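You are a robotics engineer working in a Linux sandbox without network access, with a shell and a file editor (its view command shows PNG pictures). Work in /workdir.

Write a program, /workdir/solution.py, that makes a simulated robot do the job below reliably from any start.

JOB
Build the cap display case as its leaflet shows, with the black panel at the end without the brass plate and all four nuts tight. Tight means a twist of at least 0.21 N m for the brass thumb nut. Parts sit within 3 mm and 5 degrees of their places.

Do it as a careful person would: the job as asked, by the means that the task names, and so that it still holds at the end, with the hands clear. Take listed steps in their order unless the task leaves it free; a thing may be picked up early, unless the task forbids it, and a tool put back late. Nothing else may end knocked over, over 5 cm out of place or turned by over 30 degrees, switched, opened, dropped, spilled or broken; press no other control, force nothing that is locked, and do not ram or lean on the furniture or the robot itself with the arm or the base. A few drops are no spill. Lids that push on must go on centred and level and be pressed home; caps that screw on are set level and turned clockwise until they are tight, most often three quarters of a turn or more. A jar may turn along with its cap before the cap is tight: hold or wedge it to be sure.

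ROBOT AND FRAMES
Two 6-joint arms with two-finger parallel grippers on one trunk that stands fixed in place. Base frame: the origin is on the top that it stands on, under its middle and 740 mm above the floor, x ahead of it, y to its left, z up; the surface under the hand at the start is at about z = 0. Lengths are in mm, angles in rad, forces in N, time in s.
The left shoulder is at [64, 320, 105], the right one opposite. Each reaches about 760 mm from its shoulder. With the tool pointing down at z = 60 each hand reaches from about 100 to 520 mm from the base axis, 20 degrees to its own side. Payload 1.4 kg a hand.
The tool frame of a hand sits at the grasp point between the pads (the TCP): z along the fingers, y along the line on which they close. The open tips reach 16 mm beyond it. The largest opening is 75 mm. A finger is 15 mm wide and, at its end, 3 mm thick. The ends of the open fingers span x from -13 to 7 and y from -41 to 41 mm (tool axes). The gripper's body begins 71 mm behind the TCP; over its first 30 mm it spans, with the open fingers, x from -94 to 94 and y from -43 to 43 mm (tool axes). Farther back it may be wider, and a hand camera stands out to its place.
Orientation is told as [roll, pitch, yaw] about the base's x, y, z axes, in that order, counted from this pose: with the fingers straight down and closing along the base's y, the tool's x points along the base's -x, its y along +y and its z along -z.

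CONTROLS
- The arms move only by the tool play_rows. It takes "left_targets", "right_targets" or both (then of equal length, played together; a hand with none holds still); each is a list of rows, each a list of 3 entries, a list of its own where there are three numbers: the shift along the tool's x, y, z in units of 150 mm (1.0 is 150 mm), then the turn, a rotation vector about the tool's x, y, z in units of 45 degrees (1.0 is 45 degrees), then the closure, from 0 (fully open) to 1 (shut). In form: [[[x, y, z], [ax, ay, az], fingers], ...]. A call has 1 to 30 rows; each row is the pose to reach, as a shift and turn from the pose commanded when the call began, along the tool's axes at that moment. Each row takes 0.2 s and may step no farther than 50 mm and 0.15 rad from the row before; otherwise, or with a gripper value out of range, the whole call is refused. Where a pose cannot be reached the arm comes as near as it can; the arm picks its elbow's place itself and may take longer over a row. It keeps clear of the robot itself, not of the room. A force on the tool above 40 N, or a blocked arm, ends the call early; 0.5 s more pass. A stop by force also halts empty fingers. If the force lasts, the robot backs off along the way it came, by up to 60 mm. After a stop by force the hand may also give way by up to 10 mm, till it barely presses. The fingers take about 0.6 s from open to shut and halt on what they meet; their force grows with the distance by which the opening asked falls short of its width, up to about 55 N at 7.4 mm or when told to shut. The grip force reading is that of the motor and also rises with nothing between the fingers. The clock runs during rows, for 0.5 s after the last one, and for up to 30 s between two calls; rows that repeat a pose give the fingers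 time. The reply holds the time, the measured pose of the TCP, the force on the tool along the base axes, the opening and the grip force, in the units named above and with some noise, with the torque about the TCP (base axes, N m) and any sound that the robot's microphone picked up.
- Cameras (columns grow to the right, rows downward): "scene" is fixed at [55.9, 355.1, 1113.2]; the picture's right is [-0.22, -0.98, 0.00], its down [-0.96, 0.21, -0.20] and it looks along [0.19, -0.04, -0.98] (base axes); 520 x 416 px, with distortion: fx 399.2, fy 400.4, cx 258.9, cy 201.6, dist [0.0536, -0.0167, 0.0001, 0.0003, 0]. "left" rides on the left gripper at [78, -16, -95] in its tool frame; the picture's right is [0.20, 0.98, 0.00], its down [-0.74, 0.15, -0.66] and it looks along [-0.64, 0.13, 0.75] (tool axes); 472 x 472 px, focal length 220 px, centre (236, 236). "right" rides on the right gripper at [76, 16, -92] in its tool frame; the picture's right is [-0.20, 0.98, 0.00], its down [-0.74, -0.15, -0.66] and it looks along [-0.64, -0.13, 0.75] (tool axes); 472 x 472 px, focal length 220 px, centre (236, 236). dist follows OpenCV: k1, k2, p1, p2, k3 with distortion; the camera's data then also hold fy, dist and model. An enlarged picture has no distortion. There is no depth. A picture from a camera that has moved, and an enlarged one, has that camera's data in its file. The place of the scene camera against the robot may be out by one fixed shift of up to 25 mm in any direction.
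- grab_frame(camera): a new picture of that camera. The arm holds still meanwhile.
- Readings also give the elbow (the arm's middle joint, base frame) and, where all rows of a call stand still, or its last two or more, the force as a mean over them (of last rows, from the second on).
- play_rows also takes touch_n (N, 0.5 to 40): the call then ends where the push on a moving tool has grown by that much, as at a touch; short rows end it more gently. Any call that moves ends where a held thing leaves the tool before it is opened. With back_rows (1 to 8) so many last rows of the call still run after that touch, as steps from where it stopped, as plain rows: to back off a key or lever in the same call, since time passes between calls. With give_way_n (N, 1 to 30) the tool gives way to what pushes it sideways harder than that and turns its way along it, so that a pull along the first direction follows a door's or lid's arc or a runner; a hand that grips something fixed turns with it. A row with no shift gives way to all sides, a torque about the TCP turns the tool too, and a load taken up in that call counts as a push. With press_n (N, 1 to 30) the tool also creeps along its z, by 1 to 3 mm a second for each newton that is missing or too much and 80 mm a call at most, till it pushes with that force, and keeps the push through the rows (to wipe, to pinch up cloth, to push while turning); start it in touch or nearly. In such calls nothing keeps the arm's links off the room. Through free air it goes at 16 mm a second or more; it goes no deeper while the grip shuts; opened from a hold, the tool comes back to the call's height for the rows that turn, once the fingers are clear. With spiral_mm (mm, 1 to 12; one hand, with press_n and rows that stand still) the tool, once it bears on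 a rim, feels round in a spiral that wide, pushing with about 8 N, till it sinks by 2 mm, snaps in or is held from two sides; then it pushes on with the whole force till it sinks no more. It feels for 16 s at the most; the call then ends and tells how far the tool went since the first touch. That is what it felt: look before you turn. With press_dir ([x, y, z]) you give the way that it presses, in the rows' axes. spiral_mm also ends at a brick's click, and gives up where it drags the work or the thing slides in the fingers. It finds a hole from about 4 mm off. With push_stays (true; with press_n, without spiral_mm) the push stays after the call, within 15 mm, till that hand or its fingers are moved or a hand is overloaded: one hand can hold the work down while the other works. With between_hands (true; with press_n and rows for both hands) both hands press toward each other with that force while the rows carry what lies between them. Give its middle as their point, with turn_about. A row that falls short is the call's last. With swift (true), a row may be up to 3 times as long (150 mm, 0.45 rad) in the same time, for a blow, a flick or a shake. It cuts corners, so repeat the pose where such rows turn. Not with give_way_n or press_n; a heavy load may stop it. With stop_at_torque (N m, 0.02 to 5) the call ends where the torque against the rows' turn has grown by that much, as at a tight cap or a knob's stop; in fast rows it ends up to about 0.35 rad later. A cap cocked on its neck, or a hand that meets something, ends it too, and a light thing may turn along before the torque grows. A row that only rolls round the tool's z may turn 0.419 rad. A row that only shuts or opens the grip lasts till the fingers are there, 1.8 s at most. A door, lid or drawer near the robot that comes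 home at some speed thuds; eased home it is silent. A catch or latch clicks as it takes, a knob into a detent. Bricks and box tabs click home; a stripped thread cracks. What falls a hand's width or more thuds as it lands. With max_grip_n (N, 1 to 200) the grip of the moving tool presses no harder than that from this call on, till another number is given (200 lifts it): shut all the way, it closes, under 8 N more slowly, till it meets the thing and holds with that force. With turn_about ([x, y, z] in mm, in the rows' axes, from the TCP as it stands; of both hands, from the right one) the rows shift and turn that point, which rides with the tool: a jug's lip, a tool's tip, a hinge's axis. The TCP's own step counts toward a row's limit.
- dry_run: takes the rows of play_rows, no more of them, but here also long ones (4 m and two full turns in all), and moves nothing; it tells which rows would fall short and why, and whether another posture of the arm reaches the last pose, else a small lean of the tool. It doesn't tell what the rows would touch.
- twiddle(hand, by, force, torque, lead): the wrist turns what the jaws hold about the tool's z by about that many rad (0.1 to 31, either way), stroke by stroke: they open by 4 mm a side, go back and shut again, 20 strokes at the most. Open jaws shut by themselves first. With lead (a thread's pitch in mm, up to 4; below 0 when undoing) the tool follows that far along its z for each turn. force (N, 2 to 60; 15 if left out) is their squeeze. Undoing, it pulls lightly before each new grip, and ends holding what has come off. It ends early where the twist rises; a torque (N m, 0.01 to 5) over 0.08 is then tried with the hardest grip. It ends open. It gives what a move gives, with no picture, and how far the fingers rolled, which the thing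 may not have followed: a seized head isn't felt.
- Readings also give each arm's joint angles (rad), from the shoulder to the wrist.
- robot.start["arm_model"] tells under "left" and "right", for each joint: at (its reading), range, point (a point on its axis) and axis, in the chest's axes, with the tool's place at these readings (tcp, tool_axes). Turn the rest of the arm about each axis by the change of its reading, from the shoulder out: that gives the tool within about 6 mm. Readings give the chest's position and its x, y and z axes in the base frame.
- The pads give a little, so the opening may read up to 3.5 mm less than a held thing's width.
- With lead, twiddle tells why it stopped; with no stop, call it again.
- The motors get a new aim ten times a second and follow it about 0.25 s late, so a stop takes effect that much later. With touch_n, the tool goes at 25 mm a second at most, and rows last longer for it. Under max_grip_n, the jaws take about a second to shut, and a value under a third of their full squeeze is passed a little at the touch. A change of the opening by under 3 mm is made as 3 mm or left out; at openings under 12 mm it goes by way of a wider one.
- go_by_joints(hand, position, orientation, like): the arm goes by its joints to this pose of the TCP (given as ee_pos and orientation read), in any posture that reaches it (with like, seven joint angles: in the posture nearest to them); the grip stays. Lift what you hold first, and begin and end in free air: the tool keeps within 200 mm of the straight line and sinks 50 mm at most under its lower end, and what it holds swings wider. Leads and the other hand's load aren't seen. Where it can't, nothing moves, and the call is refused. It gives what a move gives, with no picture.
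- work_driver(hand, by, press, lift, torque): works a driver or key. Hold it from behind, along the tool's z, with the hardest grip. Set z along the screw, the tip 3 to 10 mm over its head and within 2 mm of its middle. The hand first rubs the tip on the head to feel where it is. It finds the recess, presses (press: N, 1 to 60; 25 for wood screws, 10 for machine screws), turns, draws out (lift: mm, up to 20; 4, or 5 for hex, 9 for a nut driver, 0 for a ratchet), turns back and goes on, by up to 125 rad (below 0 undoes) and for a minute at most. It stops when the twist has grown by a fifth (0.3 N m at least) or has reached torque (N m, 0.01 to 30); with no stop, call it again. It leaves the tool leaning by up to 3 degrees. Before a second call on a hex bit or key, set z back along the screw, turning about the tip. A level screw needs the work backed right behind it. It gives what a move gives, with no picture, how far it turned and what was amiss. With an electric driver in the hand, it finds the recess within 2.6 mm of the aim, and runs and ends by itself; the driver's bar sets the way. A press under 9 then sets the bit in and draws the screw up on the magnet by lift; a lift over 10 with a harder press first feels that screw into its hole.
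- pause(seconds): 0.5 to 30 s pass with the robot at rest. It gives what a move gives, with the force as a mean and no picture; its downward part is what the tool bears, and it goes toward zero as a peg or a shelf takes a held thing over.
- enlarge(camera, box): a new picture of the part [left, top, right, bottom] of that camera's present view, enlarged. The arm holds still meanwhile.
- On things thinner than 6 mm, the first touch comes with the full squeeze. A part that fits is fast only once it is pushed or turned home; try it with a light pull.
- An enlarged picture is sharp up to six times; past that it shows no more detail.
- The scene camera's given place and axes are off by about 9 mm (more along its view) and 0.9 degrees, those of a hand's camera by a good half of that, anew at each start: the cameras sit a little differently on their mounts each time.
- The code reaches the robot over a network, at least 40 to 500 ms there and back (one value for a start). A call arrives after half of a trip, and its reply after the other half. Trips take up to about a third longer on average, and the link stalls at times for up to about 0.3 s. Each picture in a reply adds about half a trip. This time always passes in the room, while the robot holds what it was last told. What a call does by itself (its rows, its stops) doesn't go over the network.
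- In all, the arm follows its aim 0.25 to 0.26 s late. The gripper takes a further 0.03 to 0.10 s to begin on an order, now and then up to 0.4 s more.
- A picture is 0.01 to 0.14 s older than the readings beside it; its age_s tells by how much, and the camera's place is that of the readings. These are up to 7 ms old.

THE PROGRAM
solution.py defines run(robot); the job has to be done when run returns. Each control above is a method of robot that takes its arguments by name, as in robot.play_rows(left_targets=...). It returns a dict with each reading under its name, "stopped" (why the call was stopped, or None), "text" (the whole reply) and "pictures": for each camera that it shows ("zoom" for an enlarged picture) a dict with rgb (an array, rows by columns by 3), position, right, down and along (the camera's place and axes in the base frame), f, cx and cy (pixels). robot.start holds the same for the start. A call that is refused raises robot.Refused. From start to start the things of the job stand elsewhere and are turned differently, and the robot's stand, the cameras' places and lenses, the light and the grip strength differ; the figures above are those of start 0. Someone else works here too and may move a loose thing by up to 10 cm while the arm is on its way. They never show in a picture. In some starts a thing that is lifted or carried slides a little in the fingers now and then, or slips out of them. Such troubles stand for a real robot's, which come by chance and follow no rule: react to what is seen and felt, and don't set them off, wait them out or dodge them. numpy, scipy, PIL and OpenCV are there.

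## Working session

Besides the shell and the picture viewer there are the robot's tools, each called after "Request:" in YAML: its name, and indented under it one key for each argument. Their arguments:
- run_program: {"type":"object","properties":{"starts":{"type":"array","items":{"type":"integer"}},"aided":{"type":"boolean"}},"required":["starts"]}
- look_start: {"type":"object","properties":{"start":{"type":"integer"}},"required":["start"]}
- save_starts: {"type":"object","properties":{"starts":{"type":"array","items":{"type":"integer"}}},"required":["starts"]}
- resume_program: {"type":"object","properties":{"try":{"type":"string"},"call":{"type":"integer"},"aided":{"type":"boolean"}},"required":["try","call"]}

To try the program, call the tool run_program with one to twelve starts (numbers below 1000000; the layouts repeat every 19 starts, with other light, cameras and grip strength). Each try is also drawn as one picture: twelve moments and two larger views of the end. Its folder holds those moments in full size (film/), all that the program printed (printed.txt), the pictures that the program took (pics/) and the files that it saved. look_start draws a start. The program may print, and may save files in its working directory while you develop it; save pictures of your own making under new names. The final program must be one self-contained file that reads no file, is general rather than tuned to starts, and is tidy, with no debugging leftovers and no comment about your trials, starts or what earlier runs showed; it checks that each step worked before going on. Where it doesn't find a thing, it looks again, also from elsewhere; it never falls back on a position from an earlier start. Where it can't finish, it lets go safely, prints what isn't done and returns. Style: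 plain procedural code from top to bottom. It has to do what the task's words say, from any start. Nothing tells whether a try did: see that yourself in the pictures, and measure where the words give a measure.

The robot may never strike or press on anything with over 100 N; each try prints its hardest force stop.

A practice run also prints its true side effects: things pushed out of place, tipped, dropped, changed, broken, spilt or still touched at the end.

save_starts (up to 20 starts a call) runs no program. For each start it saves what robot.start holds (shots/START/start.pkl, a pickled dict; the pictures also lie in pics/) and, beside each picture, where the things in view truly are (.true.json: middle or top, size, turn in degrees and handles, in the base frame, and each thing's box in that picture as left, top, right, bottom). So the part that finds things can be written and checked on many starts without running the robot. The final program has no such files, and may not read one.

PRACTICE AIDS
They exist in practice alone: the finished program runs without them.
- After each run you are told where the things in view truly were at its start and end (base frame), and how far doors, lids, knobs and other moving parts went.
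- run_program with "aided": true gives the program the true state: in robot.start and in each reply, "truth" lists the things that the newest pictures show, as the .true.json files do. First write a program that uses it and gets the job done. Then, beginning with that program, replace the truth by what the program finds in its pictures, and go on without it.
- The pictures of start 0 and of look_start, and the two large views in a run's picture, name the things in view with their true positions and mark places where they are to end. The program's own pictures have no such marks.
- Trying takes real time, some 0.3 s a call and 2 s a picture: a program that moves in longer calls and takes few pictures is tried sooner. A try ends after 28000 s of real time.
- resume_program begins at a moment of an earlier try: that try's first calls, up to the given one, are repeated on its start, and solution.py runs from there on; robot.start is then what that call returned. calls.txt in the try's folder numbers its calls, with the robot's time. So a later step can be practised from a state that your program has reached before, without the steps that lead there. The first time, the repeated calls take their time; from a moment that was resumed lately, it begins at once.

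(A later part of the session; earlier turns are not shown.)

```bash
cd /workdir; cat src/p2*; cat src/dev.py
```

```text
# ---------------------------------------------------------------- moving

FRICTION = np.array([6.0, 8.0, 7.5, 6.0, 5.5, 5.5]) / 1000
STIFFNESS = np.array([80.0, 80.0, 80.0, 10.0, 10.0, 10.0]) * 1000
BACKLASH = 0.0023
ABOVE_ALL = 178.0


def read_pose(reply, hand):
    R = Rotation.from_euler('xyz', reply[hand + '_orientation']).as_matrix() @ DOWN
    return pose(R, reply[hand + '_ee_pos'])


def camera_pose(picture):
    axes = np.array([picture['right'], picture['down'], picture['along']]).T
    return pose(Rotation.from_matrix(axes).as_matrix(), picture['position'])


def new_arm(robot, hand):
    """An arm's state.  'fault' holds the errors of its stand (6), joints (6) and camera mount (6)."""
    tool = read_pose(robot.start, hand)
    q = inverse(hand, tool)
    return dict(robot=robot, hand=hand, lens=inv(tool) @ camera_pose(robot.start['pictures'][hand]),
                fault=np.zeros(18), sent=tool, q=q, aim=q, motor=q[0], way=np.zeros(6), bias=np.zeros(6),
                grip=0.0, width=robot.start[hand + '_gripper_width'], thing=None, dice=np.random.default_rng(1))


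def sag(q):
    """How far the gears yield to the arm's weight, by their spring and their backlash."""
    fore, pitch = q[1] + q[2] - np.pi / 2, q[1] + q[2] + q[3] - np.pi
    wrist, swing = -1.8 * np.sin(pitch), -0.66 * np.sin(q[4]) * np.cos(pitch)
    elbow = wrist + 5.4 * np.cos(fore) + 1.5 * np.sin(fore)
    lean = elbow + 8.9 * np.sin(q[1])
    return np.array([0, 0.62 * lean + 4.6 * (np.tanh((lean + 0.5) / 0.4) - 1), 1.1 * elbow, 3.6 * wrist,
                     8.4 * swing + 1.55 * np.tanh(swing / 0.03), 0]) / 1000


def tool_at(arm, q, fault=None):
    """Where the tool truly is at these joint readings."""
    fault = arm['fault'] if fault is None else fault
    return nudge(fault[:6]) @ forward(arm['hand'], q + fault[6:12] + sag(q))


def lens_at(arm, q, fault=None):
    fault = arm['fault'] if fault is None else fault
    return tool_at(arm, q, fault) @ arm['lens'] @ nudge(fault[12:])


def joints_for(arm, T):
    q = inverse(arm['hand'], inv(nudge(arm['fault'][:6])) @ T) - arm['fault'][6:12]
    return q - sag(q - sag(q - sag(q)))


def tool_now(arm):
    return tool_at(arm, arm['q'])


def tool_aim(arm):
    return tool_at(arm, arm['aim'])


def leeway(arm, T):
    """The least angle left to any joint's end at this pose; negative where it can't be taken."""
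    q = joints_for(arm, T)
    if np.isnan(q[0]):
        return -1.0
    return min((q - LOW).min(), (HIGH - q).min(), (self_clearance(arm['hand'], q) - 44) / 150)


def hand_points(arm):
    """The corners of the hand and of what it holds, in the tool's frame."""
    load = [apply(arm['held'], arm['thing']['kind']['box'])] if arm['thing'] else []
    return np.vstack(hand_parts(arm['hand'], arm['width']) + [camera_box(arm['hand'])] + load)


def take_reading(arm, tool):
    """Keeps the joint angles; the base joint's link follows its motor with backlash."""
    q = inverse(arm['hand'], tool)
    arm['motor'] = q[0]
    q[0] = np.clip(arm['q'][0], q[0] - BACKLASH, q[0] + BACKLASH)
    arm['q'] = q


def take_reply(arm, reply):
    hand = arm['hand']
    take_reading(arm, read_pose(reply, hand))
    arm['width'] = reply[hand + '_gripper_width']
    arm['force'], arm['torque'] = np.array(reply[hand + '_ft_force']), np.array(reply[hand + '_wrist_torque'])


def restart_command(arm):
    """Sets the commanded pose anew to where the arm is, so that later rows count from a known pose."""
    hand = arm['hand']
    T = forward(hand, np.clip(arm['q'], LOW, HIGH))
    angles = Rotation.from_matrix(T[:3, :3] @ DOWN).as_euler('xyz')
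    try:
        take_reply(arm, arm['robot'].go_by_joints(hand=hand, position=T[:3, 3].tolist(), orientation=angles.tolist()))
    except arm['robot'].Refused:
        pass
    arm['sent'], arm['aim'], arm['way'], arm['bias'] = T, arm['q'], np.zeros(6), np.zeros(6)


def give(arm, q, point, force):
    """How far the soft joints have to be led for this point of the tool to push with force."""
    here = apply(forward(arm['hand'], q), point)
    slopes = [(apply(forward(arm['hand'], q + 1e-4 * change), point) - here) / 1e-4 for change in np.eye(6)]
    return np.array(slopes) @ force / STIFFNESS


def play(arm, path, push=0.0, **options):
    """Plays joint angles, a row each, leading every joint by its friction and by push."""
    hand, poses, sent = arm['hand'], [], arm['sent']
    for q in path:
        if np.isnan(q[0]):
            raise Trouble('a pose is out of reach')
        arm['way'] = np.clip(arm['way'] + (q - arm['aim']) / 0.003, -1, 1)
        arm['aim'] = q
        lead = arm['bias'] + arm['way'] * FRICTION + push
        goal = forward(hand, np.clip(q + lead, LOW - 0.02, HIGH + 0.02))
        step = six_of(inv(sent) @ goal)
        count = int(max(norm(step[:3]) / 0.145, norm(step[3:]) / 48)) + 1
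        poses += [between(sent, goal, (k + 1) / count) for k in range(count)]
        sent = goal
    for first in range(0, len(poses), 30):
        steps = [six_of(inv(arm['sent']) @ T) for T in poses[first:first + 30]]
        rows = [[(s[3:] / 150).tolist(), (s[:3] / (np.pi / 4)).tolist(), arm['grip']] for s in steps]
        reply = arm['robot'].play_rows(**{hand + '_targets': rows}, **options)
        arm['sent'] = poses[first + len(rows) - 1]
        take_reply(arm, reply)
        if reply['stopped'] or any('out of reach' in key for key in reply):
            restart_command(arm)
            if reply['stopped']:
                raise Trouble(f"the arm was {reply['stopped']}")
            return


def eased(count):
    return (1 - np.cos(np.pi * np.arange(1, count + 1) / count)) / 2


def glide(arm, goal, step=15.0, rest=0):
    """Moves the tool along a straight line."""
    start = tool_aim(arm)
    change = six_of(inv(start) @ goal)
    count = int(1.5 * max(norm(change[3:]), 300 * norm(change[:3])) / step) + 1
    path = [joints_for(arm, between(start, goal, part)) for part in eased(count)]
    play(arm, path + path[-1:] * rest)


def raised(arm, q, floor):
    """The joint angles with the shoulder leant back until the hand and its load are above floor."""
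    q, points = q.copy(), hand_points(arm)
    while apply(tool_at(arm, q), points)[:, 2].min() < floor and q[1] > LOW[1]:
        q[1] -= 0.01
    return q


def drawn_in(arm, q, reach=290.0):
    """Joint angles that hold the tool as q does, but no farther out than reach."""
    T = tool_at(arm, q)
    out = T[:2, 3] - shoulder(arm['hand'])[:2]
    for radius in np.arange(reach, norm(out), 20.0):
        nearer = shift(*(out * (radius / norm(out) - 1)), 0) @ T
        if leeway(arm, nearer) > 0.02:
            return joints_for(arm, nearer)
    return q


def travel(arm, goal, step=40.0, rest=0, floor=ABOVE_ALL):
    """Goes by the joints to the joint angles goal, over everything on the table and drawn in while it swings."""
    stops = [arm['aim'], raised(arm, arm['aim'], floor), raised(arm, goal, floor), goal]
    if abs(goal[0] - arm['aim'][0]) > 0.3:
        stops[2:2] = [drawn_in(arm, stops[1]), drawn_in(arm, stops[2])]
    path = []
    for k, (start, end) in enumerate(zip(stops, stops[1:])):
        if abs(end - start).max() > 1e-6:
            count = int(1.3 * norm((end - start) * [400, 400, 350, 300, 250, 250]) / step) + 1
            leg = [start + part * (end - start) for part in eased(count)]
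            path += [raised(arm, q, floor) for q in leg] if 0 < k < len(stops) - 2 else leg
    play(arm, path + [goal] * rest)


def straight_above(arm, T):
    """The pose over T at which the hand and its load clear everything, or as near to that as the arm gets."""
    points = hand_points(arm)
    while apply(T, points)[:, 2].min() < ABOVE_ALL and leeway(arm, up(4) @ T) > 0.01:
        T = up(4) @ T
    return T


def rise(arm):
    here = tool_aim(arm)
    above = straight_above(arm, here)
    if above is not here:
        glide(arm, above)


def go_to(arm, goal):
    """Rises, crosses over everything on the table and comes straight down to goal."""
    points = hand_points(arm)
    if norm((apply(tool_aim(arm), points) - apply(goal, points))[:, :2]).max() > 8:
        rise(arm)
        start, end = tool_aim(arm), straight_above(arm, goal)
        line = [between(start, end, part) for part in np.linspace(0, 1, 20)]
        if all(leeway(arm, T) > 0 and apply(T, points)[:, 2].min() > ABOVE_ALL - 2 for T in line):
            glide(arm, end, 25)
        else:
            travel(arm, joints_for(arm, end), 25 if arm['thing'] else 40)
    glide(arm, goal, 12, rest=1)


def trim(arm, gain=0.7):
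    """After a move: leads each joint from now on by what it has fallen short of its aim."""
    arm['bias'] = arm['bias'] + gain * (arm['aim'] - arm['q'])


def settle(arm, goal, near=1.0, points=PADS[None]):
    """Brings the tool to goal in free air, till these points of it are that near to their places sideways."""
    if abs(joints_for(arm, goal) - arm['aim']).max() > 1e-6:
        glide(arm, goal, 5, rest=1)
    for k in range(14):
        miss = apply(tool_now(arm), points) - apply(goal, points)
        if norm(miss * [1, 1, 0.35]).max() < near * (1 + k / 20):
            break
        lead = 0.8 * (arm['aim'] - arm['q'])
        way = np.clip(arm['way'] + lead / FRICTION, -1, 1) if k else arm['way']
        arm['bias'], arm['way'] = arm['bias'] + lead - (way - arm['way']) * FRICTION, way
        play(arm, [arm['aim']] * 2)
    DEV['settle'].append((near, k, norm(miss * [1, 1, 0.35]).max()))


def relax(arm):
    """Takes the lead off the joints, so that the hand neither pushes nor pulls."""
    bias = arm['bias']
    for part in (0.6, 0.3, 0) if abs(bias).max() > 0.04 else (0,):
        arm['aim'], arm['bias'], arm['way'] = arm['q'], part * bias, np.zeros(6)
        play(arm, [arm['aim']] * 2)


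def set_grip(arm, width, force=200):
    """Opens the fingers to width, or shuts them with force for a width of 0."""
    arm['grip'] = 1.0 if width == 0 else float(np.clip(1 - width / 75.5, 0, 1))
    play(arm, [arm['aim']] * 2, max_grip_n=force)


import pickle, os, time
np.set_printoptions(precision=2, suppress=True, linewidth=200)
DEV = dict(calls=0, truth={}, t0=time.time(), settle=[], n=0)
def log(*a):
    with open('out.txt', 'a') as f: print('[%d]' % DEV['calls'], *a, file=f)
class Proxy:
    def __init__(s, r):
        s.r = r; s.start = r.start; s.Refused = r.Refused; s.note(r.start)
        DEV['true0'] = DEV['truth'].get('case plinth', [None])[0]
    def note(s, r):
        new = {}
        for t in r.get('truth') or []: new.setdefault(t['name'], []).append(t)
        DEV['truth'].update(new)
    def __getattr__(s, n):
        f = getattr(s.r, n)
        def g(**k):
            DEV['calls'] += 1
            r = f(**k)
            DEV['last'] = r; s.note(r)
            if r.get('stopped'): log('STOPPED', n, r['stopped'])
            for key in r:
                if 'out of reach' in key or 'sound' in key or 'heard' in key: log('NOTE', key, r[key])
            return r
        return g
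NAMES = {'plinth': 'case plinth', 'plinth with posts': 'case plinth', 'case': 'case plinth', 'lid': 'case lid', 'nut': 'brass thumb nut', 'cap block': 'cap block', 'post': 'slotted post', 'short panel': 'short panel', 'black panel': 'back panel', 'long panel': 'long panel'}
def true_of(kind, T):
    p = DEV.get('true0')
    if not p or 'frame' not in DEV or NAMES[kind['name']] not in DEV['truth']: return ''
    M = DEV['frame'] @ inv(flat(*p['centre'][:2], np.radians(p['yaw'] + 90)))
    c = apply(T, kind['box'].mean(0))
    t = min(DEV['truth'][NAMES[kind['name']]], key=lambda t: norm(apply(M, t['centre']) - c))
    return 'err%s' % (apply(M, t['centre']) - c)[:2].round(0)
def pack(shots):
    return [dict(s, hidden=np.packbits(s['hidden']), pictures=[dict(p, rgb=cv2.imencode('.jpg', p['rgb'], [1, 95])[1]) for p in s['pictures']]) for s in shots]
def keep(tag, shots, **more):
    pickle.dump(dict(shots=pack(shots), **more), open('k%04d_%s.pkl' % (DEV['calls'], tag), 'wb'))
def check(tag, kind, T, agree, shots, guess):
    d = six_of(inv(guess) @ T)
    log(tag, kind['name'], T[:3, 3].round(1), 'd', (d[:3] / DEG).round(1), d[3:].round(1), 'yaw %.1f' % (yaw_of(T) / DEG), 'lean', (T[:2, 2] / DEG).round(1), 'agree %.2f' % agree, true_of(kind, T))
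    keep(tag + '_' + kind['name'].split()[0], shots, T=T, guess=guess, kind=kind['name'])
def kinds(): return {k['name']: k for k in (COVERED, POSTED, PLINTH, LID, NUT, BLOCK, POST, SHORT, BLACK, LONG)}
def checkpoint(job, k):
    import io
    class P(pickle.Pickler):
        def persistent_id(s, o):
            if isinstance(o, Proxy): return 'robot'
            if isinstance(o, dict) and 'pattern' in o: return o['name']
    with open('state%d.pkl' % k, 'wb') as f: P(f).dump((job, k, {x: DEV.get(x) for x in ('calls', 'frame', 'true0')}))
    log('CHECKPOINT', k, 'real %.0f s' % (time.time() - DEV['t0']))
def restore(job, robot):
    if not RESUME: return 0
    class U(pickle.Unpickler):
        def persistent_load(s, i): return robot if i == 'robot' else kinds()[i]
    old, k, dev = U(open(RESUME, 'rb')).load()
    job.update(old); DEV.update(dev)
    job.setdefault('plate', -1); job['case']['built'] = True
    for h in 'left', 'right': job[h].setdefault('thing', None)
    if k >= 15: job['case']['kind'] = COVERED
    return k
def finish():
    pickle.dump((DEV['settle'], DEV.get('stiff')), open('settle.pkl', 'wb'))
    print('calls', DEV['calls'], 'real %.0f' % (time.time() - DEV['t0']))
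```

```bash
cd /workdir; cat src/p3*; cat src/p4*
```

```text
# ---------------------------------------------------------------- pictures and edges

def project(picture, points):
    """Array coordinates of points that are given in the camera's frame."""
    depth = np.maximum(points[..., 2:], 1.0)
    return picture['f'] * points[..., :2] / depth + [picture['cx'] - 0.5, picture['cy'] - 0.5]


def hand_shadow(arm, picture):
    """Marks the pixels of the whole picture that the hand itself covers."""
    mask = np.zeros(picture['rgb'].shape[:2], np.uint8)
    for part in hand_parts(arm['hand'], arm['width'])[:2]:
        spots = project(picture, apply(inv(arm['lens'] @ nudge(arm['fault'][12:])), part))
        cv2.fillConvexPoly(mask, cv2.convexHull(spots.astype(np.int32)), 1)
    mask[340:, 40:-40] = 1
    return cv2.dilate(mask, np.ones((9, 9) if arm['fault'].any() else (27, 27))) > 0


def new_shot(arm, pictures):
    take_reading(arm, camera_pose(pictures[0]) @ inv(arm['lens']))
    return dict(pictures=pictures, q=arm['q'], eye=lens_at(arm, arm['q']), hidden=hand_shadow(arm, pictures[0]))


def shoot(arm, close_ups=()):
    """Takes a picture, and an enlarged one round each set of points in close_ups."""
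    robot, hand = arm['robot'], arm['hand']
    whole = robot.grab_frame(camera=hand)['pictures'][hand]
    shot = new_shot(arm, [whole])
    size = whole['rgb'].shape[0]
    for points in close_ups:
        seen = apply(inv(shot['eye']), points)
        spots = np.clip(project(whole, seen), 0, size)
        half = int(np.clip(np.ptp(spots, axis=0).max() / 2 + 12, size / 10, size / 3))
        u, v = np.clip((spots.min(0) + spots.max(0)) / 2, half, size - half).astype(int).tolist()
        if in_sight(shot, seen).any():
            box = [u - half, v - half, u + half, v + half]
            shot['pictures'].append(robot.enlarge(camera=hand, box=box)['pictures']['zoom'])
    return shot


def in_sight(shot, seen, picture=None):
    """Which points, given in the camera's frame, lie in the picture and are not behind the hand."""
    picture, last = picture or shot['pictures'][0], np.array(shot['hidden'].shape[::-1]) - 1
    spots = project(picture, seen)
    u, v = np.moveaxis(np.clip(project(shot['pictures'][0], seen), 0, last).astype(int), -1, 0)
    return (seen[..., 2] > 20) & ((spots > 3) & (spots < last - 3)).all(-1) & ~shot['hidden'][v, u]


def chain(points, closed=True):
    points = np.array(points, float)
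    return list(zip(points, np.roll(points, -1, 0)))[:None if closed else -1]


def rectangle(half_x, half_y, z, middle=(0, 0)):
    return chain([(middle[0] + x * half_x, middle[1] + y * half_y, z) for x, y in ((1, 1), (-1, 1), (-1, -1), (1, -1))])


def dots(lines, gap):
    """Points along the lines, with the lines' directions."""
    points, ways = [np.zeros((0, 3))], [np.zeros((0, 3))]
    for start, end in lines:
        count = int(np.clip(norm(end - start) / gap, 2, 40))
        points.append(start + np.linspace(0.5, count - 0.5, count)[:, None] / count * (end - start))
        ways.append(np.tile(end - start, (count, 1)))
    return np.vstack(points), np.vstack(ways)


def shape(lines=(), gap=3.0, turned=(), solids=()):
    """A thing's edges: straight lines; bodies turned about z, as (x, y, outline of radius and height,
    whether its creases show); and boxes (lowest and highest corner) that hide what is behind them."""
    return dict(straight=dots(lines, gap), turned=list(turned), solids=np.array(solids, float).reshape(-1, 2, 3))


def turned_edges(x, y, outline, creases, eye):
    """The rims and the silhouette of a turned body, seen from eye."""
    outline, eye = np.array(outline, float), eye - [x, y, 0]
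    far, bearing = norm(eye[:2]), np.arctan2(eye[1], eye[0])
    radius, z = outline[:-1].T
    rise, spread = np.diff(outline[:, 1]), np.diff(outline[:, 0])
    limit = np.clip((radius + spread * (eye[2] - z) / np.maximum(rise, 1e-6)) / far, -1, 1)
    facing = np.arccos(limit)
    lines, points, ways = [], [], []
    for k in np.flatnonzero((abs(limit) < 1) & (rise > 2)):
        for angle in (bearing - facing[k], bearing + facing[k]):
            lines.append([np.array([x + r * np.cos(angle), y + r * np.sin(angle), h]) for r, h in outline[k:k + 2]])
    for k in range(1, len(facing)):
        r, h = outline[k]
        angles = np.linspace(-np.pi, np.pi, int(np.clip(4 * r, 16, 120)), endpoint=False) + 0.01
        below, above = abs(angles) < facing[k - 1], abs(angles) < facing[k]
        angles = bearing + angles[(below | above) if creases else (below ^ above)]
        points.append(np.c_[x + r * np.cos(angles), y + r * np.sin(angles), np.full(len(angles), h)])
        ways.append(np.c_[-np.sin(angles), np.cos(angles), 0 * angles])
    sides = dots(lines, min(radius.max() / 3, 3.0))
    return np.vstack(points + [sides[0]]), np.vstack(ways + [sides[1]])


def visible_edges(model, eye):
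    parts = [model['straight']] + [turned_edges(*body, eye) for body in model['turned']]
    points, ways = (np.vstack(part) for part in zip(*parts))
    rays = (eye - points)[:, None, None]
    cuts = (model['solids'] + [[0.3], [-0.3]] - points[:, None, None]) / np.where(abs(rays) < 1e-9, 1e-9, rays)
    enter, leave = cuts.min(2).max(2), cuts.max(2).min(2)
    free = ~((enter < leave) & (leave > 0) & (enter < 1)).any(1)
    return points[free], ways[free]


def find_edges(picture, seen, ways, reach):
    """Looks across each expected edge, reach pixels far.  Gives the planes through the camera in which
    the edges were found, scaled to pixels, and how clearly each was found (0 to 1)."""
    spots = project(picture, seen)
    along = ways[:, :2] - seen[:, :2] / seen[:, 2:] * ways[:, 2:]
    along /= norm(along)[:, None] + 1e-9
    across = np.c_[-along[:, 1], along[:, 0]]
    steps = np.arange(-np.ceil(reach.max()) - 2, np.ceil(reach.max()) + 2.1, 0.5)
    image, profile = picture['rgb'].astype(np.float32), 0
    for k in (-1.5, -0.5, 0.5, 1.5):
        grid = (spots[:, None] + steps[:, None] * across[:, None] + k * along[:, None]).astype(np.float32)
        profile = profile + cv2.remap(image, grid, None, cv2.INTER_LINEAR, borderMode=cv2.BORDER_REPLICATE)
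    profile /= profile.mean((1, 2), keepdims=True) / 2 + 2 * image.mean() + 20
    slope = ndimage.gaussian_filter1d(profile, 1.4, axis=1, order=1, mode='nearest')
    contrast = norm(slope @ np.array([[2 / 3, 6, 0], [2 / 3, -6, 4], [2 / 3, 0, -4]], np.float32))
    inner = contrast[:, 1:-1]
    peaks = (inner >= contrast[:, :-2]) & (inner > contrast[:, 2:]) & (abs(steps[1:-1]) < reach[:, None] + 0.5)
    score = peaks * np.minimum(inner, 0.15) * np.exp(-0.7 * (steps[1:-1] / reach[:, None]) ** 2)
    best, each = score.argmax(1) + 1, np.arange(len(seen))
    before, top, after = (contrast[each, best + k] for k in (-1, 0, 1))
    offset = steps[best] + np.clip(0.25 * (before - after) / np.minimum(before - 2 * top + after, -1e-9), -0.25, 0.25)
    found = seen[:, :2] / seen[:, 2:] * picture['f'] + offset[:, None] * across
    planes = np.c_[across * picture['f'], -(across * found).sum(1)]
    return planes, np.clip((top - 0.02) / 0.04, 0, 1) * (score.max(1) > 0)


def match_edges(shots, model, T, reach):
    """For each edge point of the model at T: the point, its plane in the world, mm per pixel, clearness."""
    rows = [np.zeros((0, 9))]
    for shot in shots:
        to_camera = inv(shot['eye']) @ T
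        points, ways = visible_edges(model, inv(to_camera)[:3, 3])
        seen = apply(to_camera, points)
        for picture in shot['pictures']:
            grain = np.maximum(seen[:, 2], 1) / picture['f']
            use = in_sight(shot, seen, picture) & (reach / grain < 45)
            if use.any():
                planes, clear = find_edges(picture, seen[use], ways[use] @ to_camera[:3, :3].T,
                                           np.maximum(reach / grain[use], 2.0))
                normals = planes @ shot['eye'][:3, :3].T / picture['f']
                rows.append(np.c_[points[use], normals, normals @ shot['eye'][:3, 3], grain[use], clear])
    return np.vstack(rows)


def fit(shots, model, guess, doubt, reaches, start=None):
    """Fits a thing's pose to its edges.  doubt is how far the guess may be out (turns and shifts in the
    thing's frame).  Gives the pose, the share of edge points that agree and the information matrix."""
    T, prior = guess if start is None else start, np.diag(1 / np.square(doubt))
    for reach in reaches:
        rows = match_edges(shots, model, T, reach)
        points, normals, (level, grain, clear) = rows[:, :3], rows[:, 3:6], rows[:, 6:].T
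        noise = np.hypot(0.45 * grain, 0.2 if len(shots) == 1 else 0.45)
        for width in (reach / 2, reach / 4, reach / 6, reach / 6):
            miss = (apply(T, points) * normals).sum(1) - level
            local = normals @ T[:3, :3]
            slopes = np.c_[np.cross(points, local), local]
            scale = np.maximum(noise, width)
            weight = 0.15 * clear / (scale ** 2 + miss ** 2)
            information = slopes.T @ (slopes * weight[:, None])
            pull = slopes.T @ (weight * miss) + prior @ six_of(inv(guess) @ T)
            T = T @ nudge(-np.linalg.solve(information + prior, pull))
    agree = (clear * (abs(miss) < 1.6 * noise)).sum() / (len(miss) + 10)
    return T, agree, information


def best_fit(shots, kind, guess, doubt, reaches):
    """The best of the fits that start from each of the kind's changes in turn, and its agreement."""
    T, agree, _ = fit(shots, kind['shape'], guess, doubt, reaches)
    for changes in kind['changes']:
        fits = [fit(shots, kind['shape'], guess, doubt, reaches[-4:], T @ change)[:2] for change in changes]
        T, agree = max(fits + [(T, agree)], key=lambda result: result[1])
    return T, agree


def top_view(shots, tint, places):
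    """A colour measure at a grid of places, averaged over the shots, and where it is known."""
    total, weights = 0, 1e-12
    for shot in shots:
        picture, seen = shot['pictures'][0], apply(inv(shot['eye']), places)
        image = np.log(cv2.GaussianBlur(picture['rgb'].astype(np.float32), (0, 0), 0.7) + 4) @ np.float32(tint)
        weight = in_sight(shot, seen) * np.maximum(shot['eye'][2, 3] - places[..., 2], 0) / norm(seen) ** 2
        total = total + weight * cv2.remap(image, project(picture, seen).astype(np.float32), None, cv2.INTER_LINEAR)
        weights = weights + weight
    return total / weights, weights > 1e-9


def likely_places(shots, kind, area, count, yaw=0.0):
    """The level poses in the area (x from, x to, y from, y to) where the kind's pattern shows best."""
    step, half = kind['step'], int(kind['size'] / kind['step'])
    xs, ys = (np.arange(low - half * step, high + half * step + step, step) for low, high in (area[:2], area[2:]))
    view, known = top_view(shots, kind['tint'], np.dstack(np.broadcast_arrays(xs[:, None], ys, kind['height'])))
    if not known.any():
        return []
    view = np.float32(np.clip(view - np.median(view[known]), *kind['span']) * known)
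    u, v = np.mgrid[-half:half + 1, -half:half + 1] * step
    scores = []
    for turn in yaw + kind['turns']:
        kernels = kind['pattern'](u * np.cos(turn) + v * np.sin(turn), v * np.cos(turn) - u * np.sin(turn))
        scores.append(np.min([cv2.matchTemplate(view, np.float32(k), cv2.TM_CCORR) for k in kernels], 0))
    best, turns, found = np.max(scores, 0), np.argmax(scores, 0), []
    i, j = np.indices(best.shape)
    while len(found) < count and best.max() > kind['least']:
        a, b = np.unravel_index(best.argmax(), best.shape)
        found.append(flat(xs[a + half], ys[b + half], yaw + kind['turns'][turns[a, b]], kind['rests']))
        best[np.hypot(i - a, j - b) * step < kind['apart']] = -9
    return found


# ---------------------------------------------------------------- the kit

PLINTH_TOP, POST_TOP, ROD_TOP, PEG_OFFSET = 24.0, 144.0, 158.0, 35.0
POST_HEIGHT, PANEL_HEIGHT, LID_THICK, NUT_HEIGHT, THREAD_TURNS = 128.0, 119.0, 3.2, 14.0, 6.3
RODS = [(146.0, -98.0), (146.0, 98.0), (-146.0, -98.0), (-146.0, 98.0)]


def plinth_shape():
    lines = rectangle(164, 116, PLINTH_TOP) + rectangle(164, 116, 2.5)
    for rod in RODS:
        lines += rectangle(11.5, 11.5, PLINTH_TOP, rod)
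    rods = [(*rod, [(2.6, 30), (2.6, 144), (2.9, 146), (2.9, 155)], False) for rod in RODS]
    return shape(lines, 4.0, rods, [[(-164, -116, -5), (164, 116, PLINTH_TOP)]])


def post_shape():
    """The frame of a post, as of a panel, is at the middle of its top."""
    side = np.array([(11, -11, 0), (11, -2.3, 0), (6, -2.3, 0), (6, 2.3, 0), (11, 2.3, 0)])
    top = np.vstack([side @ rz(k * np.pi / 2).T for k in range(4)])
    outer, drop = top[abs(top).max(1) > 10], np.array([0, 0, POST_HEIGHT])
    lines = chain(top) + [(p, p - drop) for p in outer]
    lines += [(a - drop, b - drop) for a, b in chain(outer) if norm(a - b) > 6]
    return shape(lines, 2.0, [(0, 0, [(4.5, 0), (3.5, 0), (0, 0)], True)], [[(-11, -11, -POST_HEIGHT), (11, 11, 0)]])


def joined(base, part, places):
    """A shape with the straight edges and the boxes of another added at each of the places."""
    points = np.vstack([base['straight'][0]] + [part['straight'][0] + place for place in places])
    ways = np.vstack([base['straight'][1]] + [part['straight'][1] for _ in places])
    return dict(base, straight=(points, ways), solids=np.vstack([base['solids']] + [part['solids'] + place for place in places]))


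def frame_shape():
    """The dark border of the lid."""
    bars = [[(x - 4.7, -114, 0), (x + 4.7, 114, LID_THICK)] for x in (-157.1, 157.1)]
    bars += [[(-161.8, y - 4.7, 0), (161.8, y + 4.7, LID_THICK)] for y in (-109.3, 109.3)]
    return shape(rectangle(161.8, 114, LID_THICK) + rectangle(152.3, 104.5, LID_THICK), 4.0, solids=bars)


def panel_shape(length):
    lines = rectangle(length / 2, 1.55, 0) + rectangle(length / 2, 1.55, -PANEL_HEIGHT)
    lines += [(p, p - [0, 0, PANEL_HEIGHT]) for p in corners((-length / 2, length / 2), (-1.55, 1.55), (0,))]
    return shape(lines, 3.0, solids=[[(-length / 2, -1.55, -PANEL_HEIGHT), (length / 2, 1.55, 0)]])


def block_shape():
    dome = [(0, 0), (66.2, 0)] + [(66.2 * np.cos(a), 8 + 56.4 * np.sin(a)) for a in np.linspace(0, 1.35, 14)]
    return shape(turned=[(0, 0, dome, False), (0, 0, [(10.1, 66), (10.1, 81.6), (0, 81.6)], True)])


def lid_shape():
    lines = rectangle(161.8, 114, LID_THICK) + rectangle(161.8, 114, 0.2) + rectangle(152.3, 104.5, LID_THICK)
    knob = (0, 0, [(0, 19), (13.3, 19), (13.3, 27.5), (0, 27.5)], False)
    return shape(lines, 4.0, [knob], [[(-161.8, -114, -3), (161.8, 114, LID_THICK)]])


def nut_shape():
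    return shape(turned=[(0, 0, [(0, 3.9), (13.7, 3.9), (13.7, NUT_HEIGHT), (3.1, NUT_HEIGHT), (0, NUT_HEIGHT)], True)])


def even(zone):
    return zone / max(zone.sum(), 1)


def ring(x, y, inner, outer):
    return even((np.hypot(x, y) >= inner) & (np.hypot(x, y) < outer))


def band(x, y, half_x, half_y, inner, outer):
    beyond = np.maximum(abs(x) - half_x, abs(y) - half_y)
    return even((beyond >= inner) & (beyond < outer))


def plinth_pattern(x, y):
    return [band(x, y, 164, 116, -25, 0) - band(x, y, 164, 116, 0, 25)]


def lid_pattern(x, y):
    return [band(x, y, 162, 114, -9, 0) - (band(x, y, 162, 114, 2, 10) + band(x, y, 162, 114, -20, -11)) / 2]


def nut_pattern(x, y):
    return [ring(x, y, 0, 13) - ring(x, y, 17, 26)]


def block_pattern(x, y):
    return [ring(x, y, 0, 60) - 0.4 * ring(x, y, 70, 95)]


def post_pattern(x, y):
    top = even((np.maximum(abs(x), abs(y)) < 10.5) & (np.minimum(abs(x), abs(y)) > 3.3))
    return [top - 0.6 * ring(x, y, 0, 3.2) - 0.4 * band(x, y, 0, 0, 12, 17)]


def panel_pattern(length):
    def pattern(x, y):
        line, beside = abs(y) < 1.6, (abs(y) > 3.5) & (abs(y) < 8)

        def stripe(start, end):
            part = (x > start) & (x < end)
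            return even(line & part) - even(beside & part)
        end = length / 2
        return [stripe(0, end) / 2 + stripe(end - 25, end) / 2 - stripe(end, end + 20) * 0.7,
                stripe(-end, 0) / 2 + stripe(-end, 25 - end) / 2 - stripe(-end - 20, -end) * 0.7]
    return pattern


def grasps(spots, tilts, headings):
    """Poses of the tool in a thing's frame, with the middle of the pads at each of the spots."""
    return [pointing(spot, tilt * DEG, heading * DEG) @ shift(*-PADS) for spot in spots for tilt in tilts for heading in headings]


def nut_grasp(tilt, heading):
    return pointing((0, 0, 11 + tilt / DEG / 10), tilt, heading) @ shift(*-PADS)


def panel_kind(name, length, dark):
    half = length / 2
    leans, shifts = [pose(rx(a * DEG)) for a in (-6, -4, -2, 2, 4, 6)], [shift(x, 0, 0) for x in (-12, -8, -4, 4, 8, 12)]
    return dict(name=name, shape=panel_shape(length), box=corners((-half, 0, half), (-2, 2), (-PANEL_HEIGHT, 0)),
                tops=corners(np.linspace(-half, half, 24), (0,), (0,)), pattern=panel_pattern(length), dark=dark,
                tint=(-2, 0 if dark else 2, 0.7),
                span=(-1, 1.5), height=127.0, rests=127.0, size=half + 22, step=1.5, turns=np.arange(-20, 20.1, 1) * DEG,
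                least=0.05, apart=25, sure=0.55, lean=(0.06, 0.003), changes=[leans, shifts] * 2, width=3.1, opening=24, fold=2, weight=length / 230,
                grasps=grasps([(x, 0, -16) for x in (-40, -20, 0, 20, 40)], range(24, 57, 4), (0, 180)))


PLINTH = dict(name='plinth', shape=plinth_shape(), box=corners((-164, 0, 164), (-116, 116), (PLINTH_TOP, 90)),
              tops=np.array([(*rod, ROD_TOP) for rod in RODS]), pattern=plinth_pattern, tint=(1, -1.55, 0.55),
              span=(-0.15, 0.2), height=15.0, rests=0.0, size=230, step=4, turns=np.arange(-36, 37, 2) * DEG,
              least=0.03, apart=50, sure=0.5, lean=(0.002, 0.002), changes=[])
POSTED = dict(PLINTH, name='plinth with posts', shape=joined(PLINTH['shape'], post_shape(), [(*rod, POST_TOP) for rod in RODS]),
              changes=[[shift(*step) for step in corners((-2.5, 0, 2.5), (-2.5, 0, 2.5), (0,))]])
COVERED = dict(POSTED, name='case', shape=joined(POSTED['shape'], frame_shape(), [(0, 0, POST_TOP)]))
LID = dict(name='lid', shape=lid_shape(), box=corners((-162, 0, 162), (-114, 114), (0, 20)),
           tops=corners((-9, 9), (-9, 9), (27.5,)), pattern=lid_pattern, tint=(-0.6, -0.4, 0),
           span=(-0.3, 1), height=3.0, rests=0.0, size=215, step=3, turns=np.arange(-40, 41, 1.5) * DEG,
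           least=0.1, apart=30, sure=0.55, lean=(0.002, 0.002), changes=[], width=26.6, opening=50, fold=2, weight=5.0,
           grasps=grasps([(0, 0, 23)], range(0, 46, 5), range(0, 360, 15)))
NUT = dict(name='nut', shape=nut_shape(), box=corners((-14, 14), (-14, 14), (0, NUT_HEIGHT)),
           tops=corners((-9, 9), (-9, 9), (NUT_HEIGHT,)), pattern=nut_pattern, tint=(0, 1, -1),
           span=(-0.1, 0.8), height=9.0, rests=0.0, size=28, step=2, turns=np.zeros(1),
           least=0.15, apart=24, sure=0.5, lean=(0.002, 0.002), changes=[], width=27.2, opening=42, fold=24, weight=0.6,
           grasps=[nut_grasp(tilt * DEG, heading * DEG) for tilt in range(0, 41, 5) for heading in range(0, 360, 15)])
BLOCK = dict(name='cap block', shape=block_shape(), box=corners((-66, 66), (-66, 66), (0, 82)),
             tops=np.vstack([corners((-7, 7), (-7, 7), (82,)), corners((-35, 35), (-35, 35), (46,))]),
             pattern=block_pattern, tint=(1, -0.2, -0.8),
             span=(-0.3, 0.8), height=28.0, rests=0.0, size=98, step=4, turns=np.zeros(1),
             least=0.02, apart=40, sure=0.35, lean=(0.002, 0.002), changes=[], width=20.2, opening=44, fold=24, weight=1.5,
             grasps=grasps([(0, 0, 78)], range(10, 61, 5), range(0, 360, 15)))
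POST = dict(name='post', shape=post_shape(), box=corners((-11, 11), (-11, 11), (-POST_HEIGHT, 0)),
            tops=corners((-11, 0, 11), (-11, 0, 11), (0,)), pattern=post_pattern, tint=(0, 0, 1),
            span=(-1.5, 1), height=140.0, rests=140.0, size=25, step=1.25, turns=np.arange(-45, 45, 7.5) * DEG,
            least=0.15, apart=25, sure=0.48, lean=(0.01, 0.01), changes=[], width=22.0, opening=42, fold=4, weight=0.8,
            grasps=grasps([(0, 0, -20)], range(24, 57, 3), range(0, 360, 90)))
SHORT = panel_kind('short panel', 182.0, False)
BLACK = panel_kind('black panel', 182.0, True)
LONG = panel_kind('long panel', 278.0, False)
```

```bash
cd /workdir; cat src/p5*; cat src/p6*; cat src/p7*
```

```text
# ---------------------------------------------------------------- calibrating

def plinth_outline(shot, guess):
    """A picture that shows nothing but the plinth's red-brown, and the edges that bound it."""
    picture, eye = shot['pictures'][0], inv(guess)[:3, 3]
    redness = np.log(cv2.GaussianBlur(picture['rgb'].astype(np.float32), (0, 0), 1.6) + 4) @ np.float32(PLINTH['tint'])
    level = np.percentile(redness[~shot['hidden']], 93)
    grey = 20 + 2500 * np.clip(redness - level + 0.11, 0, 0.04)
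    lines = [(a, b) if np.cross(b - a, eye - a)[2] > 0 else (a * [1, 1, 0.1], b * [1, 1, 0.1])
             for a, b in rectangle(164, 116, PLINTH_TOP)]
    return [dict(picture, rgb=np.dstack([grey] * 3))], shape(lines, 5.0)


def sighting(shot, guess, reach):
    """The plinth's pose in the camera's frame from one shot: its inverse, the matrix that weighs a miss
    against it, and the share of edge points that agree."""
    pictures, model = plinth_outline(shot, guess) if reach > 8 else (shot['pictures'], PLINTH['shape'])
    view = dict(shot, eye=np.eye(4), pictures=pictures)
    T, agree, information = fit([view], model, guess, [0.1] * 3 + [30] * 3, (reach, reach * 0.6))
    lever = np.block([[np.eye(3), np.zeros((3, 3))], [np.cross(np.eye(3), inv(T)[:3, 3]), np.eye(3)]])
    wobble = lever @ np.diag([1e-6] * 3 + [0.16] * 3) @ lever.T * (reach / 2) ** 2
    return inv(T), np.linalg.inv(np.linalg.cholesky(np.linalg.inv(information + 1e-6 * np.eye(6)) + wobble)), agree


def calibrate(arm, shots, case):
    """Finds the errors of the arm's stand, joints and camera mount from pictures of the plinth.
    Gives the plinth's pose as this arm sees it, or None where the pictures don't agree with each other."""
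    values = np.zeros(21)
    doubt = np.r_[0.02, 0.02, 1e-5, 1e-3, 1e-3, 8, 1e-5, [0.04] * 5, [0.01] * 3, 5, 5, 9, 100, 100, 0.2]

    def plinth_seen(x, shot):
        return inv(lens_at(arm, shot['q'], x[:18])) @ case @ flat(*x[18:])

    def misses(x):
        return np.concatenate([root @ six_of(back @ plinth_seen(x, shot)) for shot, (back, root, _) in zip(shots, sightings)])

    for reach in (45, 30, 20, 14, 9, 7, 5, 3.5, 2, 2):
        sightings = [sighting(shot, plinth_seen(values, shot), reach) for shot in shots]
        miss = misses(values)
        slopes = np.array([misses(values + 1e-3 * change) - miss for change in np.diag(doubt)]).T / 1e-3
        weight, step = np.ones(len(miss)), None
        for _ in range(8):
            step = -np.linalg.solve(slopes.T * weight @ slopes + np.eye(21), slopes.T @ (weight * miss) + values / doubt)
            weight = 1 / (1 + ((miss + slopes @ step) / 2) ** 2)
        values = values + step * doubt
    DEV['cal'] = (np.median([s[2] for s in sightings]), np.median(abs(misses(values))))
    if np.median([agree for _, _, agree in sightings]) < 0.66 or np.median(abs(misses(values))) > 1.0:
        return None
    arm['fault'] = values[:18]
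    return case @ flat(*values[18:])


# ---------------------------------------------------------------- finding things

PARKED = {'left': 1.2, 'right': -0.55}


def lookouts(arm):
    """Postures high over the table from which the hand's camera can look."""
    postures, points, side = [], hand_points(arm), SIDE[arm['hand']]
    while len(postures) < 2500:
        reach, bearing, z, tilt, heading, roll = arm['dice'].uniform([130, -1.3, 190, 0.1, -1.0, -1.7], [420, 1.9, 340, 0.87, 1.0, 1.7])
        place = shoulder(arm['hand']) * [1, 1, 0] + rz(side * bearing) @ [reach, 0, z]
        T = pointing(place, tilt, side * bearing + heading, roll)
        hand = apply(T, points)
        inside = hand[:, 2].min() > ABOVE_ALL + 12 and hand[:, 0].max() < 470 and hand[:, 1].min() > -480
        if inside and norm(hand[:, :2]).min() > 110 and leeway(arm, T) > 0.11:
            postures.append(joints_for(arm, T))
    return np.array(postures), np.array([inv(lens_at(arm, q)) for q in postures])


def viewpoints(arm, points, count, among):
    """Postures that differ much from each other and together show the points, in a short order."""
    postures, eyes = arm['lookouts']
    seen = np.einsum('nij,pj->npi', eyes[:, :3, :3], points) + eyes[:, None, :3, 3]
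    u, v = np.moveaxis(seen[..., :2] / np.maximum(seen[..., 2:], 1), -1, 0)
    worth = ((abs(u) < 0.97) & (v > -0.97) & (v < -0.08)) / (norm(seen) + 100)
    novelty, luck, chosen = np.ones(len(postures)) * among, arm['dice'].uniform(0.85, 1, len(postures)), []
    for _ in range(count):
        k = (worth.sum(1) * novelty * luck).argmax()
        worth = worth * np.where(worth[k] > 0, 0.6, 1)
        novelty = np.minimum(novelty, norm((postures - postures[k]) * [1.5, 2, 2, 2, 1, 0.6]) / 2)
        chosen.append(postures[k])
    order = [arm['aim']]
    while chosen:
        order.append(chosen.pop(norm(np.array(chosen) - order[-1]).argmin()))
    return order[1:]


def look_round(arm, points, count, close_ups=(), among=True):
    rise(arm)
    shots = []
    for q in viewpoints(arm, points, count, among):
        travel(arm, q, rest=2)
        shots.append(shoot(arm, close_ups))
    return shots


def portions(kind, T):
    """The parts of a thing that get an enlarged picture each."""
    box = apply(T, kind['box'])
    return [box[:8], box[4:]] if len(box) > 8 else [box]


def park(arm, bearing=None):
    """Puts the hand out of the way, high up and to its own side."""
    bearing = PARKED[arm['hand']] if bearing is None else bearing
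    rise(arm)
    travel(arm, joints_for(arm, pointing(shoulder(arm['hand']) + rz(bearing) @ [230, 0, 165], 0.55, bearing)))


def overview(job, kind, area):
    """Enlarged pictures from the scene camera that together show the area."""
    robot, shots, reach = job['left']['robot'], [], kind['size']
    whole = robot.start['pictures']['scene']
    xs, ys = (np.linspace(low - reach, high + reach, int((high - low + 2 * reach) / (220 * kind['step'])) + 2)
              for low, high in (area[:2], area[2:]))
    for x, y in itertools.product(zip(xs, xs[1:]), zip(ys, ys[1:])):
        spots = project(whole, apply(inv(job['scene camera']), corners(x, y, (kind['height'],))))
        box = np.clip([spots.min(0) - 3, spots.max(0) + 3], 0, whole['rgb'].shape[1::-1]).astype(int)
        if (box[1] - box[0]).min() > 20:
            picture = robot.enlarge(camera='scene', box=box.ravel().tolist())['pictures']['zoom']
            shots.append(dict(pictures=[picture], eye=job['scene camera'], hidden=np.zeros(picture['rgb'].shape[:2], bool)))
    return shots


def candidates(job, arm, kind, area, count, yaw=0.0):
    """Places where a thing of this kind may be: first from above, then by the hand's camera from ever more sides."""
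    park(job['right'])
    park(job['left'], -0.7 if area[2] + area[3] > 700 else None)
    shots = overview(job, kind, area)
    keep('over_' + kind['name'].split()[0], shots)
    if arm is job['right']:
        park(job['left'])
    yield from likely_places(shots, kind, area, count, yaw) if shots else []
    spots = corners(np.linspace(*area[:2], 8), np.linspace(*area[2:], 8), (kind['height'],))
    for views in (8, 14):
        log('HAND SEARCH', kind['name'], views)
        yield from likely_places(look_round(arm, spots, views), kind, area, count, yaw)


def brightness(shots, points):
    """The median of the green light at the points, relative to each picture as a whole."""
    values = []
    for shot in shots:
        seen, level = apply(inv(shot['eye']), points), np.median(shot['pictures'][0]['rgb'][..., 1])
        for picture in shot['pictures'][1:]:
            u, v = np.round(project(picture, seen[in_sight(shot, seen, picture)])).astype(int).T
            values += list(picture['rgb'][v, u, 1] / level)
    return np.median(values) if values else np.nan


def locate(arm, kind, guess, height_doubt=0.5):
    """Looks closely at a thing that should be near guess.  Gives its pose, or None."""
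    shots = look_round(arm, apply(guess, np.vstack([kind['box'], kind['tops']])), 3, portions(kind, guess))
    reaches = (12, 8, 5, 3, 2, 1.5) if kind['step'] > 2 else (6, 4, 3, 2, 1.5)
    T, agree = best_fit(shots, kind, guess, [*kind['lean'], 0.1, 8, 8, height_doubt], reaches)
    check('locate', kind, T, agree, shots, guess)
    if 'dark' in kind: log('bright %.2f' % brightness(shots, apply(T, kind['tops'])))
    if 'dark' in kind and kind['dark'] != (brightness(shots, apply(T, kind['tops'])) < 0.68):
        return None
    return T if agree > kind['sure'] else None


def search(job, arm, kind, area, count=1, yaw=0.0, allowed=lambda T: True, found=()):
    """Finds the poses of things of a kind in the area until, with those found before, there are so many."""
    found = list(found)

    def new(T):
        return T is not None and allowed(T) and all(norm((T - other)[:2, 3]) > kind['apart'] for other in found)
    for guess in candidates(job, arm, kind, area, count + 4, yaw) if len(found) < count else ():
        if new(guess):
            T = locate(arm, kind, guess)
            found += [T] * new(T)
            if len(found) == count:
                break
    if len(found) < count:
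        raise Trouble(f"the {kind['name']} is not to be seen")
    return found


def near(T, distance):
    return T[0, 3] - distance, T[0, 3] + distance, T[1, 3] - distance, T[1, 3] + distance


# ---------------------------------------------------------------- choosing a grasp

def room(arm, T, tops):
    """How far the hand's camera and carriage stay from things that stand as high as tops."""
    side = SIDE[arm['hand']]
    balls = np.vstack([[(85, -17.5 * side, -103), (55, -8 * side, -120)], corners((-75, -10), (-32, 0, 32), (-75,))])
    gaps = apply(T, balls)[:, None] - tops
    gaps[..., 2] = np.maximum(gaps[..., 2], 0)
    return norm(gaps).min() - 20


def ease(arm, T, tops, drop):
    """How easily the hand stays at T and rises straight from there; negative where it can't."""
    return min(min(leeway(arm, up(part * drop) @ T) for part in (0, 0.5, 1)), (room(arm, T, tops) - 4) / 80, 0.3)


def pivoted(T, angle):
    """The tool turned about the line on which its pads close, toward upright."""
    return T @ shift(*PADS) @ pose(ry(angle)) @ shift(*-PADS)


def ease_of_putting(arm, kind, T, tops, drop):
    """The ease of coming down to T, and the angle by which the hand has to pivot on a post meanwhile."""
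    best = ease(arm, T, tops, drop), 0.0
    if kind is POST and best[0] < 0.05:
        for angle in (16 * DEG, 24 * DEG, 32 * DEG):
            both = min(ease(arm, up(drop / 2) @ T, tops, drop / 2), ease(arm, pivoted(T, angle), tops, drop / 2))
            best = max(best, (both - 0.01, angle))
    return best


def choose_grasp(arm, kind, place, seat, tops, lift, drop):
    """The best way to take a thing from place and put it at seat: its ease, the grasp, and the seat turned
    by the thing's symmetry.  The hand rises straight by lift at the one and comes down by drop at the other."""
    best = -9, None, None
    for grasp in kind['grasps']:
        price = 0.06 * np.arccos(-grasp[2, 2]) + norm(apply(grasp, PADS)[:2]) / 2000
        taking = ease(arm, place @ grasp, tops, lift) - price
        for k in range(kind['fold'] if taking > best[0] else 0):
            turned = seat @ flat(0, 0, 2 * np.pi * k / kind['fold'])
            putting = ease_of_putting(arm, kind, turned @ grasp, tops, drop)[0] - price
            worth = min(taking, putting) + 0.02 * (max(taking, putting) - 0.3)
            if worth > best[0]:
                best = worth, grasp, turned
    return best
```

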